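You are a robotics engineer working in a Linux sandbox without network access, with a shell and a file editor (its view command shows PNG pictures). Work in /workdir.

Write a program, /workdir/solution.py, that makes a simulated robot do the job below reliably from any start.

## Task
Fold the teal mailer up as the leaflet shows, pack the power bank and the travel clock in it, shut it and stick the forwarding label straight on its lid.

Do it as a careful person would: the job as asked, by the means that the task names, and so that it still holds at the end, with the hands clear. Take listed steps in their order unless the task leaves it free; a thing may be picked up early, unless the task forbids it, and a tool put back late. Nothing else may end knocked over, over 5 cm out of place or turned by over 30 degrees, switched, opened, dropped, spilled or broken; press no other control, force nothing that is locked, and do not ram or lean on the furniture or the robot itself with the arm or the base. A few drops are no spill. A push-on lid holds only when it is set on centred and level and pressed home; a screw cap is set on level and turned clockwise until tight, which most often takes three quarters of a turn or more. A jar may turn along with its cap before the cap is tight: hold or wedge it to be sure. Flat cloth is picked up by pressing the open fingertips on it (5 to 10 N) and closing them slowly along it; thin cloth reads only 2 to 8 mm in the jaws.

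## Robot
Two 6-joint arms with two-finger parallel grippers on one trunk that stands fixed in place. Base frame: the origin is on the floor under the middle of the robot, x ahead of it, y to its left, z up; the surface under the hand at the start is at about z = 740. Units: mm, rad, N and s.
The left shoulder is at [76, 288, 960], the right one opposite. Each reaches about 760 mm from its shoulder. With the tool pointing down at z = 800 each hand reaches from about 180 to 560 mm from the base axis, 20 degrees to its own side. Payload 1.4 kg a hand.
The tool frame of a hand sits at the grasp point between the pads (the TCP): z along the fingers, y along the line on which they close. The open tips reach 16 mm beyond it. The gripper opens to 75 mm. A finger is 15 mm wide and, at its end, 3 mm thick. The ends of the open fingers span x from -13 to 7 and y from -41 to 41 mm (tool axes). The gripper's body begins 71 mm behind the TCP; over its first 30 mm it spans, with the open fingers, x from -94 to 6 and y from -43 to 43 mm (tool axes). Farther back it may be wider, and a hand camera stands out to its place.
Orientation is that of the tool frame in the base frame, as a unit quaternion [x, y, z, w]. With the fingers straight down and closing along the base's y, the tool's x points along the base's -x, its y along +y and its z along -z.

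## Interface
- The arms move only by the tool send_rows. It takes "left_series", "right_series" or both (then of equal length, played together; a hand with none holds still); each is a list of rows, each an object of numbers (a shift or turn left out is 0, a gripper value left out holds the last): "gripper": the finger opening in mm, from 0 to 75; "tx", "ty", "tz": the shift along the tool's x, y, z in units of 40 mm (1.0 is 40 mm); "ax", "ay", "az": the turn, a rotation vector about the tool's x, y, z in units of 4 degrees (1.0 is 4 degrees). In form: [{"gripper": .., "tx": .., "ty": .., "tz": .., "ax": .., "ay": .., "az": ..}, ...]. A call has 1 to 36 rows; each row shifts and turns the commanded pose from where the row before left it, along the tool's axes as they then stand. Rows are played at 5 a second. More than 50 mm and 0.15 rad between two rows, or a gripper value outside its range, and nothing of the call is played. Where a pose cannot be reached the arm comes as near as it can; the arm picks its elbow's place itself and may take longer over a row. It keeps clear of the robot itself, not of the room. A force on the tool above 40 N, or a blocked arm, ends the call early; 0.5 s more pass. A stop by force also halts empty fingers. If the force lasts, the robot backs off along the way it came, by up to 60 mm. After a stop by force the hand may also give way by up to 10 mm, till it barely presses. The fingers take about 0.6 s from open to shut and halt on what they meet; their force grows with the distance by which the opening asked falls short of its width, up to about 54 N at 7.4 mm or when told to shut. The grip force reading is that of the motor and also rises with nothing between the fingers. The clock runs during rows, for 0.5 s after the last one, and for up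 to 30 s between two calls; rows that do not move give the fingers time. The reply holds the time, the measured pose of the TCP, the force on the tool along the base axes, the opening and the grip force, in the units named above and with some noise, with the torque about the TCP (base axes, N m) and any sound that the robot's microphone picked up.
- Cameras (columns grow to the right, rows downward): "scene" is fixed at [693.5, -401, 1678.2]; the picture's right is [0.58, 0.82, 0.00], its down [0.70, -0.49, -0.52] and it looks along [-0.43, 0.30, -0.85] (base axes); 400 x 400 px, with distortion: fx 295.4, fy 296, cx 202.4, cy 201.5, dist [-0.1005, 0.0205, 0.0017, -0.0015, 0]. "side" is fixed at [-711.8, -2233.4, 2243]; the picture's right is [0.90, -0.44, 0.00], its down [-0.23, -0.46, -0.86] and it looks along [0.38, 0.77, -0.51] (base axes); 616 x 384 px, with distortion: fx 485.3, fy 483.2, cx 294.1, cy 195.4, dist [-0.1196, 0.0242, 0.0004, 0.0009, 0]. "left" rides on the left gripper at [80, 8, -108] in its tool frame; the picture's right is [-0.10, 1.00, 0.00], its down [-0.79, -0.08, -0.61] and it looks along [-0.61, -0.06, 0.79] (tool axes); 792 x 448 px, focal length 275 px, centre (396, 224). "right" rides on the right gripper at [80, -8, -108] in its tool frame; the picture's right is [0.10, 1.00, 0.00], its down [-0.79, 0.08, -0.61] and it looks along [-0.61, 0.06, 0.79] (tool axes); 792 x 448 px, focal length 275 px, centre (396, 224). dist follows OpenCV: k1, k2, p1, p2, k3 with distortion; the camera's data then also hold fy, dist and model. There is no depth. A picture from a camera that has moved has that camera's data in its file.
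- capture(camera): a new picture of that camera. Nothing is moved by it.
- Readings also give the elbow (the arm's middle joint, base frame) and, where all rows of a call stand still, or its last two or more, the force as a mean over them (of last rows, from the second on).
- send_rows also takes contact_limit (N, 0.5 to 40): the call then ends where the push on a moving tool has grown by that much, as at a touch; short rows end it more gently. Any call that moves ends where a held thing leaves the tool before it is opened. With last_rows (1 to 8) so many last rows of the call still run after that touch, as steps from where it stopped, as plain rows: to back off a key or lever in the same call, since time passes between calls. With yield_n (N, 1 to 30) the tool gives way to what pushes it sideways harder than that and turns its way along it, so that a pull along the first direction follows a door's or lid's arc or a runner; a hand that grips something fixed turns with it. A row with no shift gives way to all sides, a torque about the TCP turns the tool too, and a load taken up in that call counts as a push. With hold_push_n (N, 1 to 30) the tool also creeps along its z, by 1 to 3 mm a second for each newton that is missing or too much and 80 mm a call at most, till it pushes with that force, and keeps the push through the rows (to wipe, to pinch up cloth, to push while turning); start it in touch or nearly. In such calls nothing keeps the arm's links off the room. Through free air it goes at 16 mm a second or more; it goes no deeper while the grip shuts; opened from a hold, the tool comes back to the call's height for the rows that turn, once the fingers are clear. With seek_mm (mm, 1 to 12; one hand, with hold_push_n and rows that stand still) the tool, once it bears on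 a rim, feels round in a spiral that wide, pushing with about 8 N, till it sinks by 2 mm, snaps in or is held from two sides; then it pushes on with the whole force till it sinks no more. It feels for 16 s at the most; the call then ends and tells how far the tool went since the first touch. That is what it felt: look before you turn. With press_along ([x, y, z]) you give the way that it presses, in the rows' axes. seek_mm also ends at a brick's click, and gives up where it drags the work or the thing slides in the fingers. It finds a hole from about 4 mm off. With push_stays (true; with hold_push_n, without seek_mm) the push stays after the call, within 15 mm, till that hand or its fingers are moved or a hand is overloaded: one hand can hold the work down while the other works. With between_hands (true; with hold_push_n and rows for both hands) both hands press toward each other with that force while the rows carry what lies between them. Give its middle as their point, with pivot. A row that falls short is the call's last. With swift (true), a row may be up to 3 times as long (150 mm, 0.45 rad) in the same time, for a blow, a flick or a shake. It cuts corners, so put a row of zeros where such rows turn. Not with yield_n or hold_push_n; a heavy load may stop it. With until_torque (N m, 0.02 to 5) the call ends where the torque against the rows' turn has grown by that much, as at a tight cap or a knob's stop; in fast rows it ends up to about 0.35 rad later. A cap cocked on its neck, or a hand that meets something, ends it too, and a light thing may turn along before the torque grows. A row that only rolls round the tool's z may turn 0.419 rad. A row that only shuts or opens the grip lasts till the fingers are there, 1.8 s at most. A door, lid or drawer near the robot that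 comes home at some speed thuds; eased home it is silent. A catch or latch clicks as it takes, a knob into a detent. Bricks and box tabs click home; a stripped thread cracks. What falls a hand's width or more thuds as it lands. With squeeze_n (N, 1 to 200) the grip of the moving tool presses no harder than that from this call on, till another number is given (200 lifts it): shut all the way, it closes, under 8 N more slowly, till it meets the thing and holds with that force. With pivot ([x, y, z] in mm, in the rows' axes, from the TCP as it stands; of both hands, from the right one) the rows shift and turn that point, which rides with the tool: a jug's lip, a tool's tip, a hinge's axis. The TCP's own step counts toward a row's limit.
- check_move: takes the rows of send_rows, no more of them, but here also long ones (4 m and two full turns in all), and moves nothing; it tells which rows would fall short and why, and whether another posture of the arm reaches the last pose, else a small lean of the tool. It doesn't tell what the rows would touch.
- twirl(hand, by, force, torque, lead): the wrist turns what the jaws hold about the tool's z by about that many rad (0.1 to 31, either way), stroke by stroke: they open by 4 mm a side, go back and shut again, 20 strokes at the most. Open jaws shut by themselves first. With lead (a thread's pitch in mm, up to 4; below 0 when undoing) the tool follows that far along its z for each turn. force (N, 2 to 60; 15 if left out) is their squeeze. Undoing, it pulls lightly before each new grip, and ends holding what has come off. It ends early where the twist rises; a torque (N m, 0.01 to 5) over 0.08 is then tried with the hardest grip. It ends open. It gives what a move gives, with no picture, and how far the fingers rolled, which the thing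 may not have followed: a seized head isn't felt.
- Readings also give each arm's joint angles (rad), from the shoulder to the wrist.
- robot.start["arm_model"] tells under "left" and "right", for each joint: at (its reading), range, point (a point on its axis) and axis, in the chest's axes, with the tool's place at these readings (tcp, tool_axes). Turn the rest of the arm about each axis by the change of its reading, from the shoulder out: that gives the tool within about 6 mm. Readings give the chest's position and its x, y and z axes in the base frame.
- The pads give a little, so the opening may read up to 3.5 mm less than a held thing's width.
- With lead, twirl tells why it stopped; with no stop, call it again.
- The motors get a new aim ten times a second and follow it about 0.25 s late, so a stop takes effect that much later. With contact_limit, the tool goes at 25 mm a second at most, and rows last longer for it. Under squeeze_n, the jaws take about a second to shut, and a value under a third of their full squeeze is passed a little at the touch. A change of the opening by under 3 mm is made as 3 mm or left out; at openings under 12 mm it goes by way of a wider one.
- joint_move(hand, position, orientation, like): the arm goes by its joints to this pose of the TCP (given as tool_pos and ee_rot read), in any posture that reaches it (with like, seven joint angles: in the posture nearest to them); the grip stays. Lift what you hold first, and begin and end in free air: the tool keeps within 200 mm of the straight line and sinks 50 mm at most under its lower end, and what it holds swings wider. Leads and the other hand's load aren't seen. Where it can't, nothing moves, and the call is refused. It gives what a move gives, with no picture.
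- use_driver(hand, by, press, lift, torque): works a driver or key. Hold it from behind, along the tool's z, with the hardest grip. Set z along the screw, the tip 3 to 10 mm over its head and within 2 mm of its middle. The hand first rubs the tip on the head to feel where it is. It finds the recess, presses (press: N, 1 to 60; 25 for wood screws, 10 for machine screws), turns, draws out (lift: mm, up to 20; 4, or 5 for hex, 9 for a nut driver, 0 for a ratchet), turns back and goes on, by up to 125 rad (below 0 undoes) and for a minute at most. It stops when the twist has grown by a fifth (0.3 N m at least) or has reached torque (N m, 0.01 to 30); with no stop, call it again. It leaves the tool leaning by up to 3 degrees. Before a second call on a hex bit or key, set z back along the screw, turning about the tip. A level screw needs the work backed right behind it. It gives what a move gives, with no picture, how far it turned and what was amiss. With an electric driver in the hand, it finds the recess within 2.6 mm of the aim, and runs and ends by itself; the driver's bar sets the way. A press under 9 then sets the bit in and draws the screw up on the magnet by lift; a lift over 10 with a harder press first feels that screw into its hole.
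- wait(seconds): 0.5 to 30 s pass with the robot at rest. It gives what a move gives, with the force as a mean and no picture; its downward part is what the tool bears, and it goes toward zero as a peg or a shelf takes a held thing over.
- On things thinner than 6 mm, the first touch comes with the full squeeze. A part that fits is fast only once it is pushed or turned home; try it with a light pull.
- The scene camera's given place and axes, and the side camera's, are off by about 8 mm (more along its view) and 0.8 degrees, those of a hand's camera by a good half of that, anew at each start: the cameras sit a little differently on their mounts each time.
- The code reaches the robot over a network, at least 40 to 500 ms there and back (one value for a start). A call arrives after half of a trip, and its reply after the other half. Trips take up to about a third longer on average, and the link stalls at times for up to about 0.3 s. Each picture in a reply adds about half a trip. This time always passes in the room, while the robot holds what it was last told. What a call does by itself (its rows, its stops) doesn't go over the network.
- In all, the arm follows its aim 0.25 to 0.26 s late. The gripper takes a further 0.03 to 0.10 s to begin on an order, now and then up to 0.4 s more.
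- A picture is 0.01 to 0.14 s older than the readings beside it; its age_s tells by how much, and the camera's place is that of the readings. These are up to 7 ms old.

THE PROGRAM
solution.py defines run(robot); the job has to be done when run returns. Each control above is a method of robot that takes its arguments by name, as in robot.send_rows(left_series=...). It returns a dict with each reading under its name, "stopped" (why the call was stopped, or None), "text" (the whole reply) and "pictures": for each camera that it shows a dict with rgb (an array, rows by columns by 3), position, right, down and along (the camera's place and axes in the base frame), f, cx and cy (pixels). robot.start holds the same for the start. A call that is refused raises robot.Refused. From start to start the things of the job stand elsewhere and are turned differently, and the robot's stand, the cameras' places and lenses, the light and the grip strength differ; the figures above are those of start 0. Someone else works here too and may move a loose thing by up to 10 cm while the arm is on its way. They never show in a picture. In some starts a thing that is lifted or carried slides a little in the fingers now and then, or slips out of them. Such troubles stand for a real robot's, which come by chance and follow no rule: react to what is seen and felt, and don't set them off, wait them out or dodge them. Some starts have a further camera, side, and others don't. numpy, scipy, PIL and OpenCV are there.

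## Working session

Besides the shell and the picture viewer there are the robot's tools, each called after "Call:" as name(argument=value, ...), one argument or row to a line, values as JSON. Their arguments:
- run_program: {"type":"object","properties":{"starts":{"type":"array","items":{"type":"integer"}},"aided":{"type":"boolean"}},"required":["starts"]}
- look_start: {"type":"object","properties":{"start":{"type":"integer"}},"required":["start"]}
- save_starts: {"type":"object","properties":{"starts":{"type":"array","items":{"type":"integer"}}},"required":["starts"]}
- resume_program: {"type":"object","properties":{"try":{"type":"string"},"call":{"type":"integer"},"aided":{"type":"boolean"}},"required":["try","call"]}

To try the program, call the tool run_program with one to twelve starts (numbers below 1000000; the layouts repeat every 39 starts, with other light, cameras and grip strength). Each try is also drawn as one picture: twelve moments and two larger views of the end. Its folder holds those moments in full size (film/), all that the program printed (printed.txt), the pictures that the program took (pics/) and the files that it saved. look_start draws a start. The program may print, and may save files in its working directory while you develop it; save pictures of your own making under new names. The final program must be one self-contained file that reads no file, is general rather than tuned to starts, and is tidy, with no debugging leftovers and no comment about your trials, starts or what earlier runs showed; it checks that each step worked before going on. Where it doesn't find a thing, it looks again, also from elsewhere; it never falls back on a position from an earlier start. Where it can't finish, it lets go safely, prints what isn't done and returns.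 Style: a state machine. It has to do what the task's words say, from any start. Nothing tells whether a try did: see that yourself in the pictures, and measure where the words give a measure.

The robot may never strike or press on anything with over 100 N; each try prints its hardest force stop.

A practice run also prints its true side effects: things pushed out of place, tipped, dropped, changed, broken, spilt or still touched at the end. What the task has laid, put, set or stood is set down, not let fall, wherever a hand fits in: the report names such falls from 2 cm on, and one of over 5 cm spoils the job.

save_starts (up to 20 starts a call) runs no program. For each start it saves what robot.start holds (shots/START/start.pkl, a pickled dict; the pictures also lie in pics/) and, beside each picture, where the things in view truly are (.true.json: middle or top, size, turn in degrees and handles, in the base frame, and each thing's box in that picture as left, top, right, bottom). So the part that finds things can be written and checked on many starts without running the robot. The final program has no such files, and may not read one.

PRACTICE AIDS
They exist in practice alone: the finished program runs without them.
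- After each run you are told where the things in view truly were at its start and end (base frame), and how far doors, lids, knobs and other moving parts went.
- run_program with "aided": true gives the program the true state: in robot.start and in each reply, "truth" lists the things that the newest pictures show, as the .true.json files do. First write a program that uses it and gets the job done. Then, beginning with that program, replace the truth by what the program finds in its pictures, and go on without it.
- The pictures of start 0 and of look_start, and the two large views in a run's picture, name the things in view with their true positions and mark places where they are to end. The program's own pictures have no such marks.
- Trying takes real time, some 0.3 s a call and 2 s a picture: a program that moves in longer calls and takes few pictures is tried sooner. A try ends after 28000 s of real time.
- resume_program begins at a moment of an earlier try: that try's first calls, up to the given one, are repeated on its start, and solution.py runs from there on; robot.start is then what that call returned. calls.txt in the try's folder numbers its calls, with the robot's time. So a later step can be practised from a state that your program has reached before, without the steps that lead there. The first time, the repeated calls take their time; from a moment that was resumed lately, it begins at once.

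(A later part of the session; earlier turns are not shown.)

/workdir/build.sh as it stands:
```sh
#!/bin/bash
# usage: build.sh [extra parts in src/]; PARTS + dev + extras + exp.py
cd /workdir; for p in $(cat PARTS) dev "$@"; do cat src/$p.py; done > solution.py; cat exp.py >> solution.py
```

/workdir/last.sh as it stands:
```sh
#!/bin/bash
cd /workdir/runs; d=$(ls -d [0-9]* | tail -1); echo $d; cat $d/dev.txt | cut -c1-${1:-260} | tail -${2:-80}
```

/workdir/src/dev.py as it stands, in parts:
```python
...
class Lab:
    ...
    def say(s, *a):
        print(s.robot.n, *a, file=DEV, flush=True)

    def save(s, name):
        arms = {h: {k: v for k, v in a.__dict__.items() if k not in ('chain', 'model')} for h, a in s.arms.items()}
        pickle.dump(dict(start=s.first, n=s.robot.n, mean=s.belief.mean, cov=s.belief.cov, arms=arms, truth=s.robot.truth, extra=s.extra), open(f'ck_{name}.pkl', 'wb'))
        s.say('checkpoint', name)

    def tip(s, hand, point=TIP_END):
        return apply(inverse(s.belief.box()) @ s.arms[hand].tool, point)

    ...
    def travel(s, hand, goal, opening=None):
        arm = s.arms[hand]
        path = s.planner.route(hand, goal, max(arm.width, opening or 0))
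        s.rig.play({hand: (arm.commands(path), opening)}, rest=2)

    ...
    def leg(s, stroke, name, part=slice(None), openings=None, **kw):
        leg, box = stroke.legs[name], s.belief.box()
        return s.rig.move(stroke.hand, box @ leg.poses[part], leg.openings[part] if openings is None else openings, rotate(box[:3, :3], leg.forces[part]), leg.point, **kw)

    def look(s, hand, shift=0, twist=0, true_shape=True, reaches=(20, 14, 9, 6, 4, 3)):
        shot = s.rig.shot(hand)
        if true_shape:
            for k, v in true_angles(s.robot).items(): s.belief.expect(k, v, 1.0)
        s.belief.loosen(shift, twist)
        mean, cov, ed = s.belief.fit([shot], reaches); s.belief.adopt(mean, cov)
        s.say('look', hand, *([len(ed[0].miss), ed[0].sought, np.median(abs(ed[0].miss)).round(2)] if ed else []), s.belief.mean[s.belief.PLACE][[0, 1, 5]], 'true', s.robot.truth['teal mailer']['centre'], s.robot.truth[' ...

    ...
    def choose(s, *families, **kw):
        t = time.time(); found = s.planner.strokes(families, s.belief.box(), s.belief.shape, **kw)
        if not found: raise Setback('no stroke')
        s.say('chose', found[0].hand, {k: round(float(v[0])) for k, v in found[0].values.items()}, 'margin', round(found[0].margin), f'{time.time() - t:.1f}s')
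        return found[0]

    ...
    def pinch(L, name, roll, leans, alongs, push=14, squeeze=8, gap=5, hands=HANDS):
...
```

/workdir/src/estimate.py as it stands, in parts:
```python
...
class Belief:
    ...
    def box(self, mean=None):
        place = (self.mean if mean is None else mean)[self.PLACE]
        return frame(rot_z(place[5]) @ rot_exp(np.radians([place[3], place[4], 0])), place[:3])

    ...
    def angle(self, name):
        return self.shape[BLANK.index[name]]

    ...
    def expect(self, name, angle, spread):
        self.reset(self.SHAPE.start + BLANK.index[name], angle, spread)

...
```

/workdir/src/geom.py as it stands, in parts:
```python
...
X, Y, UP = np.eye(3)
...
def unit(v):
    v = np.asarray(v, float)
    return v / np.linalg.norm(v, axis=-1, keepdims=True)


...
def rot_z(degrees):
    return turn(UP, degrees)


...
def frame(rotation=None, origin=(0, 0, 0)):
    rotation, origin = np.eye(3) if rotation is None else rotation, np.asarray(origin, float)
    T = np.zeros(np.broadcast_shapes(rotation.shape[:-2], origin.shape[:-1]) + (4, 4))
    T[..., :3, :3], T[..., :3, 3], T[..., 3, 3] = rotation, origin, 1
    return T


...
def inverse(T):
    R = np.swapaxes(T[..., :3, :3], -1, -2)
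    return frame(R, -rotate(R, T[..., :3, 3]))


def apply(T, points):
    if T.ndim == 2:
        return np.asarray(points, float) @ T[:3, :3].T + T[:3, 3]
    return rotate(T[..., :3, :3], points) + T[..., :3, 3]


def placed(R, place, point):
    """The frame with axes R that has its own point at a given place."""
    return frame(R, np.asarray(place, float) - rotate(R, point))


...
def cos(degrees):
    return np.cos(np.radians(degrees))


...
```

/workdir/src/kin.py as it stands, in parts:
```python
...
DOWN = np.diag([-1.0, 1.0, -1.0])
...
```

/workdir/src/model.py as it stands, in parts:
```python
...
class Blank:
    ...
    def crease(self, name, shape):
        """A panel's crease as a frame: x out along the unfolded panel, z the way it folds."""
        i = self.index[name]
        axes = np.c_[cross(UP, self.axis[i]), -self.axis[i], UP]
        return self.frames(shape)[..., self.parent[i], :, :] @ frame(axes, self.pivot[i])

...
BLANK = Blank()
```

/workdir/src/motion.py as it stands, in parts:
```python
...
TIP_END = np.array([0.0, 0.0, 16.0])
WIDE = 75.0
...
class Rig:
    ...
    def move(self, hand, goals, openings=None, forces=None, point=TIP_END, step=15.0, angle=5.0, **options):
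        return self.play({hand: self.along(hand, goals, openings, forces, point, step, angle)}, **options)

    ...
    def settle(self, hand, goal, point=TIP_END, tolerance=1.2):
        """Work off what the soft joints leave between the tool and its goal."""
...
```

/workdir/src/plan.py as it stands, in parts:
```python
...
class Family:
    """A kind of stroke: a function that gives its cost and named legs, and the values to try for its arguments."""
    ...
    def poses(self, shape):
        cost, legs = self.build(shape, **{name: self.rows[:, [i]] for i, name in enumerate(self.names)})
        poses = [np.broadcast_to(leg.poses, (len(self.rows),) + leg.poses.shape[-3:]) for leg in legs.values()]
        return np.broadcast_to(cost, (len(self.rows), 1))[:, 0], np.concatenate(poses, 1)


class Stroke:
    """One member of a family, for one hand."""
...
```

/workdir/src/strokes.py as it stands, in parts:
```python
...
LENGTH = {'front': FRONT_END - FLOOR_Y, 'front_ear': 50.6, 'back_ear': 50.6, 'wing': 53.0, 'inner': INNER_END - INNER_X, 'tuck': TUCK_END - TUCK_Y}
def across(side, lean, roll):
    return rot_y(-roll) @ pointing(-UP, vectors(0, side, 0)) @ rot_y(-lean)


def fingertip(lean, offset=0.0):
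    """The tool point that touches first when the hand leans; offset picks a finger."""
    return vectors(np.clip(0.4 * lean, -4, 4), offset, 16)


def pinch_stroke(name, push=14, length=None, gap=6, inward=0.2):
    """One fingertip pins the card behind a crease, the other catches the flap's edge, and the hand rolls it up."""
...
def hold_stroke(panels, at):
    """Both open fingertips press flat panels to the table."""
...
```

View /workdir/tmp/a.png

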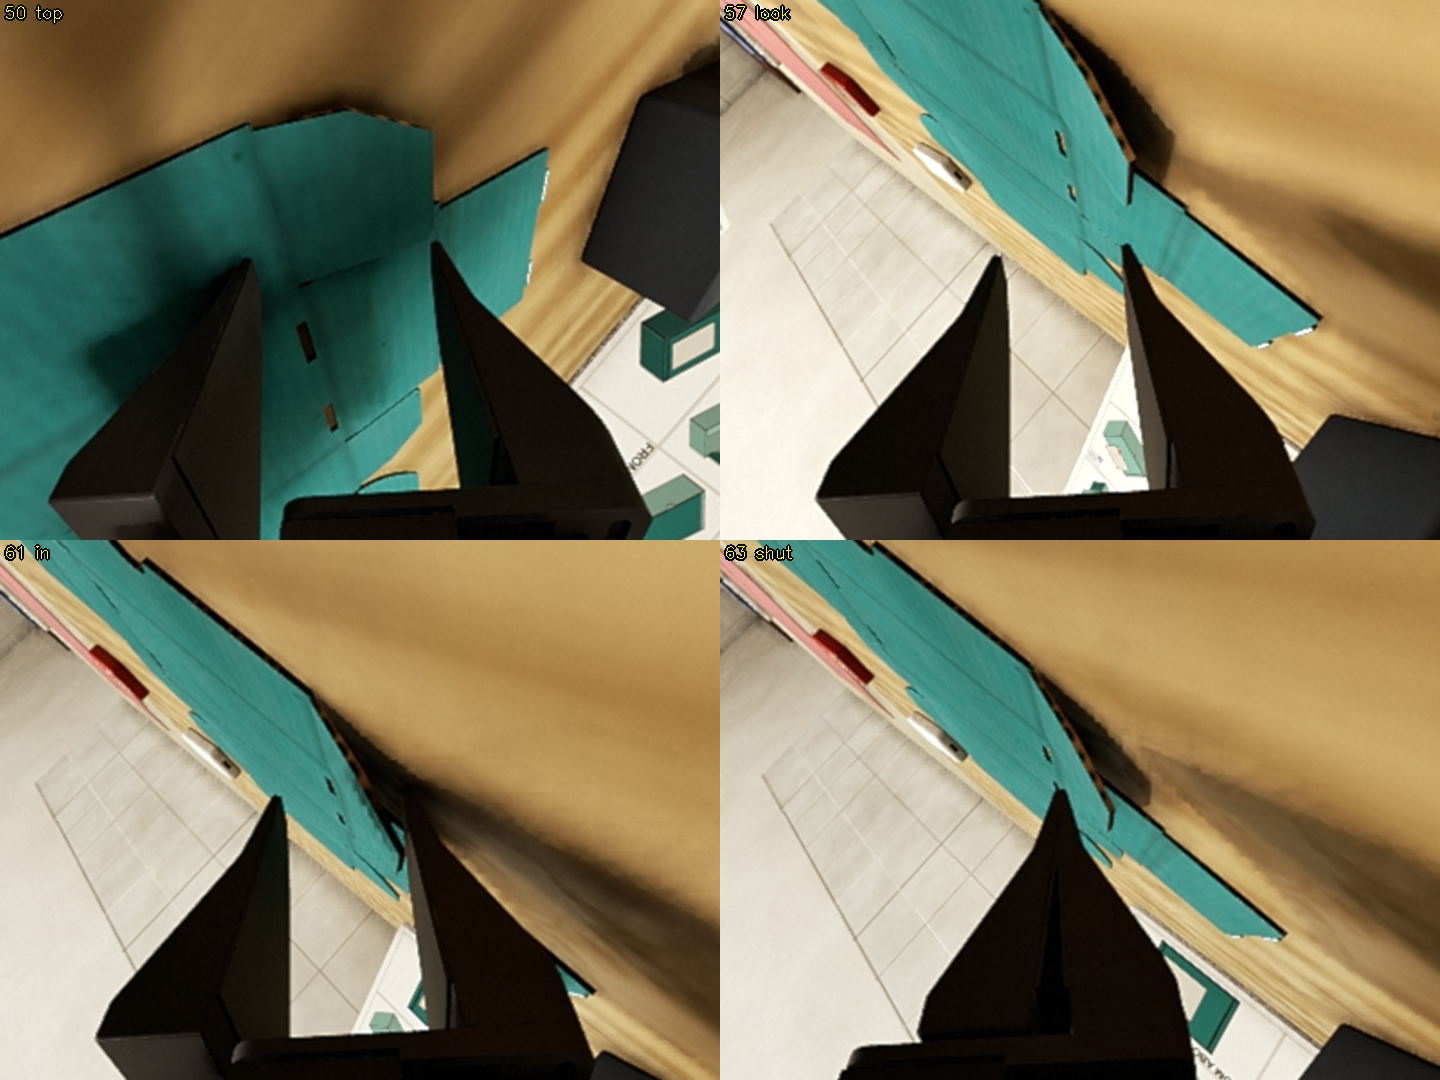

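```bash
cd /workdir
cat > exp.py <<'E'


def ratchet(L, name, h, side, lean, along, roll, close, squeeze=8, push=14):
    arm = L.arms[h]; start = L.belief.angle(name); length = LENGTH[name.rstrip('RL')]
    st = Stroke(Family(pinch_stroke(name, push, length * cos(start), 6, 0.1), side=[side], lean=[lean], roll=[roll], along=[along]), 0, h, L.belief.shape)
    K = BLANK.crease(name, L.belief.shape)
    def tips(): return ' '.join(str(apply(inverse(L.belief.box() @ K) @ arm.tool, fingertip(lean, s * side * arm.width / 2))) for s in (-1, 1))
    def state(tag, cams=()): L.state(f'{tag} {tips()} w {arm.width} F {(L.belief.box() @ K)[:3, :3].T @ arm.force}', cams=cams)
    near = st.legs['near']; L.travel(h, L.belief.box() @ near.poses[0], WIDE)
    L.leg(st, 'near', part=slice(1, 2), rest=2); L.rig.settle(h, L.belief.box() @ near.poses[1], near.point)
    L.leg(st, 'press', rest=2)
    L.leg(st, 'shut', openings=close, squeeze_n=squeeze, rest=3); state('shut', [h])
    inside = WIDE - length * cos(start) - 6; box = L.belief.box()
    def go(r, w):
        T = box @ K @ placed(across(side, lean, r), (-inside, along, 0), fingertip(lean, -side * arm.width / 2))
        L.rig.move(h, T, w, push * -UP, fingertip(lean, -side * 28), angle=5, rest=1); state(f'roll {r}', [h])
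    for r in np.linspace(0, roll, 5)[1:]: go(r, close)
    go(roll, close)
    go(roll / 2, 55); go(roll / 3, WIDE)
    L.leg(st, 'leave', squeeze_n=200); L.look(h, 2, .5); state('done')


def trial(robot):
    L = Lab(robot, '/workdir/runs/042_start34/ck_cal.pkl')
    L.extra['off'] = np.array([-3, 1, 0.])
    h = L.pinch('front_earL', 35, (10,), (76,)); L.save('ear1')
    if L.belief.angle('front_earL') < 1: L.belief.expect('front_earL', 18, 1)
    ratchet(L, 'front_earL', h, 1, 10, 78, 40, 30); L.save('ear2')
    # friction test
    hold = L.choose(Family(hold_stroke(['outerL', 'floor'], (-100, 0)), x=[0], y=[0], facing=range(0, 360, 30), lean=[10, 25]), hands=['left']); L.hold(hold)
    L.rig.move('left', L.belief.box() @ hold.legs['press'].poses[-1], forces=15 * -UP, rest=1)
    arm = L.arms['right']; R = rot_z(20) @ DOWN; p = apply(L.belief.box(), (100, 0, 0))
    L.travel('right', placed(R, p + 40 * UP, TIP_END), 0)
    for z, f in ((8, 0), (0, 8)):
        L.rig.move('right', placed(R, p + z * UP, TIP_END), rest=1); L.rig.move('right', [placed(R, p + z * UP, TIP_END)] * 2, forces=f * -UP, rest=2)
        for d in (0, 15, 30, 45, 60, 30, 0):
            L.rig.move('right', placed(R, p + z * UP + d * unit([-1, -.3, 0]) * -1 * 0 + d * apply(frame(L.belief.box()[:3, :3]), (1, 0, 0)), TIP_END), forces=f * -UP, step=6, rest=2)
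            L.say(f, d, L.tip('right'), L.belief.box()[:3, :3].T @ arm.force)
    L.state('end', cams=['scene'])
E
./build.sh; python3 dry.py 34
```

```text
40 chose left {'side': 1, 'lean': 10, 'roll': 35, 'along': 76} margin 11 0.0s
76 chose left {'x': 0, 'y': 0, 'facing': 90, 'lean': 10} margin 16 0.0s
dry ok, clock 89
```

Call:
resume_program(
  try="042_start34",
  call=40,
  aided=true,
)

```text
start 34: the program ran to its end; ended at 213 s after 63 calls; force stops 0; side effects: parcel right side is still touched; parcel left side is still touched; picture: runs/044_start34/film.png
truly, at the start (base frame, mm): teal mailer middle [417.0, -26.0, 741.0], turned -120.0 degrees; power bank middle [588.0, -297.0, 748.0], turned -177.0 degrees; teal mailer inside top [420.0, -28.0, 743.0], turned -120.0 degrees; travel clock middle [507.0, -442.0, 749.0], turned -10.0 degrees; forwarding label middle [557.0, 295.0, 815.0], turned -127.0 degrees; teal mailer right inner wall middle [323.0, -190.0, 741.0], turned to 0.0 degrees (shut 90.0, open 0.0); teal mailer right wall top middle [340.0, -161.0, 741.0], turned to -0.0 degrees (shut 90.0, open 0.0); teal mailer right outer wall middle [357.0, -130.0, 741.0], turned to -0.0 degrees (shut 90.0, open 0.0); teal mailer right front ear middle [287.0, -78.0, 741.0], turned to -0.0 degrees (shut 90.0, open 0.0); teal mailer front wall middle [341.0, 17.0, 741.0], turned to 0.0 degrees (shut 90.0, open 0.0); teal mailer right back ear middle [437.0, -165.0, 741.0], turned to -0.0 degrees (shut 90.0, open 0.0); teal mailer left front ear middle [396.0, 112.0, 741.0], turned to -0.0 degrees (shut 90.0, open 0.0); teal mailer left outer wall middle [477.0, 78.0, 741.0], turned to -0.0 degrees (shut 90.0,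 open 0.0); teal mailer back wall middle [493.0, -70.0, 741.0], turned to -0.0 degrees (shut 90.0, open 0.0); teal mailer right lid wing middle [519.0, -200.0, 741.0], turned to 0.0 degrees (shut 90.0, open 0.0); teal mailer left wall top middle [494.0, 108.0, 741.0], turned to -0.0 degrees (shut 90.0, open 0.0)
truly, at the end (base frame, mm): teal mailer middle [416.0, -29.0, 741.0], turned -119.0 degrees; power bank middle [588.0, -297.0, 748.0], turned -177.0 degrees; teal mailer inside top [419.0, -31.0, 743.0], turned -119.0 degrees; travel clock middle [507.0, -442.0, 749.0], turned -10.0 degrees; forwarding label middle [557.0, 295.0, 815.0], turned -127.0 degrees; teal mailer right outer wall middle [357.0, -134.0, 741.0], turned to -0.0 degrees (shut 90.0, open 0.0); teal mailer left outer wall middle [474.0, 75.0, 741.0], turned to -0.0 degrees (shut 90.0, open 0.0); teal mailer right wall top middle [340.0, -165.0, 741.0], turned to 0.1 degrees (shut 90.0, open 0.0); teal mailer left wall top middle [491.0, 106.0, 741.0], turned to 0.1 degrees (shut 90.0, open 0.0); teal mailer right inner wall middle [323.0, -194.0, 742.0], turned to 0.0 degrees (shut 90.0, open 0.0); teal mailer left front ear middle [393.0, 107.0, 751.0], turned to 22.9 degrees (shut 90.0, open 0.0); teal mailer right back ear middle [438.0, -168.0, 742.0], turned to 0.0 degrees (shut 90.0, open 0.0); teal mailer left inner wall middle [508.0, 136.0, 742.0], turned to -0.0 degrees (shut 90.0, open 0.0); teal mailer right front ear middle [286.0, -83.0, 742.0], turned to 0.0 degrees (shut 90.0, open 0.0); teal mailer left back ear middle [545.0, 24.0, 742.0], turned to 0.1 degrees (shut 90.0, open 0.0); teal mailer front wall middle [339.0, 13.0, 742.0], turned to 0.0 degrees (shut 90.0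, open 0.0)
truly, parts that move: teal mailer right inner wall turns from 90 (shut) to 0 (open) degrees: 0 at the start, 0 to 0 on the way, 0 at the end; teal mailer right wall top turns from 90 (shut) to 0 (open) degrees: -0 at the start, -0 to 0.1 on the way, 0.1 at the end; teal mailer right outer wall turns from 90 (shut) to 0 (open) degrees: -0 at the start, -0 to -0 on the way, -0 at the end; teal mailer right front ear turns from 90 (shut) to 0 (open) degrees: -0 at the start, -0 to -0 on the way, 0 at the end; teal mailer front wall turns from 90 (shut) to 0 (open) degrees: 0 at the start, 0 to 0 on the way, 0 at the end; teal mailer right back ear turns from 90 (shut) to 0 (open) degrees: -0 at the start, -0 to -0 on the way, 0 at the end; teal mailer left front ear turns from 90 (shut) to 0 (open) degrees: -0 at the start, -0 to 55.6 on the way, 22.9 at the end; teal mailer left outer wall turns from 90 (shut) to 0 (open) degrees: -0 at the start, -0 to 0.2 on the way, -0 at the end
```

```bash
cd /workdir && ./last.sh 230 60
```

```text
044_start34
40 chose left {'side': 1, 'lean': 10, 'roll': 35, 'along': 76} margin 11 0.0s
42 look left 316 401 0.26 [ 413.7  -24.3 -119.8] true [417.0, -26.0, 741.0] -120.0
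48 shut [-17.3  76.4  -0.7] [51.7 76.3 -3. ] w 69.0 F [ 4.  -2.3 14.2] | [417.0, -25.0, 742.0] -120.0 0 
50 top [-17.1  76.3  -0.3] [28.1 75.2 32.2] w 55.7 F [ 2.4  2.6 14. ] | [417.0, -27.0, 742.0] -120.0 0 front_earL=11
52 back [-14.6  76.6  -0.2] [36.1 76.8 13.2] w 52.5 F [ 0.7 -4.1 13.3] | [417.0, -26.0, 742.0] -120.0 0 front_earL=11
55 look left 293 376 0.29 [ 414.5  -23.2 -119.9] true [417.0, -27.0, 742.0] -120.0
55 done [-20.9  76.   55.5] [53.4 76.3 65.2] w 75.0 F [-0.6  1.  -2.2] | [417.0, -27.0, 742.0] -120.0 0 front_earL=11
55 checkpoint ear1
63 shut [-14.4  79.6  -0.3] [50.1 79.6 -2.2] w 64.5 F [ 2.7  3.4 17.2] | [417.0, -25.0, 742.0] -120.0 0 front_earL=12
65 roll 10.0 [-8.9 78.9  0.3] [48.2 78.7 11.8] w 58.2 F [ 2.   0.2 14.7] | [417.0, -25.0, 742.0] -120.0 0 front_earL=27
67 roll 20.0 [-5.1 79.4  0.6] [39.6 79.  19.5] w 48.6 F [ 2.   2.3 16. ] | [416.0, -28.0, 742.0] -119.0 0 front_earL=35
69 roll 30.0 [-5.6 79.4  1. ] [34.8 78.9 27.4] w 48.3 F [ 3.1  1.2 14.7] | [416.0, -28.0, 742.0] -120.0 0 front_earL=46
71 roll 40.0 [-6.4 79.1  0.9] [28.8 78.4 33.8] w 48.2 F [ 3.9  1.6 13.7] | [416.0, -28.0, 742.0] -120.0 0 front_earL=56
73 roll 40 [-6.6 78.9  1.7] [28.6 78.3 34.5] w 48.2 F [-0.2 -7.5 11.3] | [416.0, -28.0, 742.0] -120.0 0 front_earL=56
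75 roll 20.0 [-5.3 79.4  0.9] [44.1 79.6 23.6] w 54.4 F [-0.1 -3.  13.9] | [416.0, -28.0, 742.0] -120.0 0 front_earL=26
77 roll 13.333333333333334 [-5.1 79.4  0.8] [65.1 80.  24.8] w 74.2 F [ 1.8 -2.8 14.6] | [416.0, -28.0, 742.0] -120.0 0 front_earL=23
79 look left 276 366 0.2 [ 413.4  -25.4 -119.2] true [416.0, -29.0, 742.0] -119.0
79 done [-14.   76.6  55.4] [60.2 76.4 66.5] w 75.0 F [-0.7  0.5 -2.2] | [416.0, -29.0, 742.0] -119.0 0 front_earL=23
79 checkpoint ear2
79 chose left {'x': 0, 'y': 0, 'facing': 90, 'lean': 10} margin 16 0.0s
87 0 0 [103.2  -0.6   5.9] [-3.5  3.1 -2. ]
88 0 15 [116.9  -2.3   4.5] [-4.6  2.5 -2.7]
89 0 30 [131.7  -1.7   5.6] [-5.5  1.4 -1.8]
90 0 45 [147.1  -1.9   5.8] [-3.7  2.1 -1.9]
91 0 60 [161.3  -2.5   6. ] [-4.7  2.1 -2.2]
92 0 30 [130.2  -2.4   6.7] [ 5.1 -1.6  1.6]
93 0 0 [98.6 -0.3  7.8] [ 4.7 -2.   0.9]
96 8 0 [101.6   0.5  -0.4] [ 3.1 -1.6  5.2]
97 8 15 [102.2   0.6  -0.4] [-6.3  2.   7.1]
98 8 30 [105.4   0.5  -0.1] [-6.8 -0.8  3.9]
99 8 45 [113.1   1.7  -0.2] [-7.   0.6  3.8]
100 8 60 [122.5   3.4  -0.2] [-6.7  0.3  5.2]
101 8 30 [122.1   4.   -1. ] [ 2.5 -1.4  9.7]
102 8 0 [119.9   3.6  -0.9] [ 5.6 -0.9  9.3]
103 end | [416.0, -29.0, 741.0] -119.0 0 front_earL=23
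```

```bash
cd /workdir && ls && cat PARTS && wc -l src/*.py exp.py
```

```text
PARTS
build.sh
dry.py
exp.py
last.sh
old
pics
pics.py
runs
shots
solution.py
src
start0
tmp
geom kin model edges estimate body motion plan strokes
   54 src/body.py
  198 src/dev.py
   66 src/edges.py
  193 src/estimate.py
  138 src/geom.py
  141 src/kin.py
  105 src/lab.py
   39 src/lab2.py
  143 src/model.py
  150 src/motion.py
  174 src/plan.py
  177 src/strokes.py
   39 exp.py
 1617 total
```

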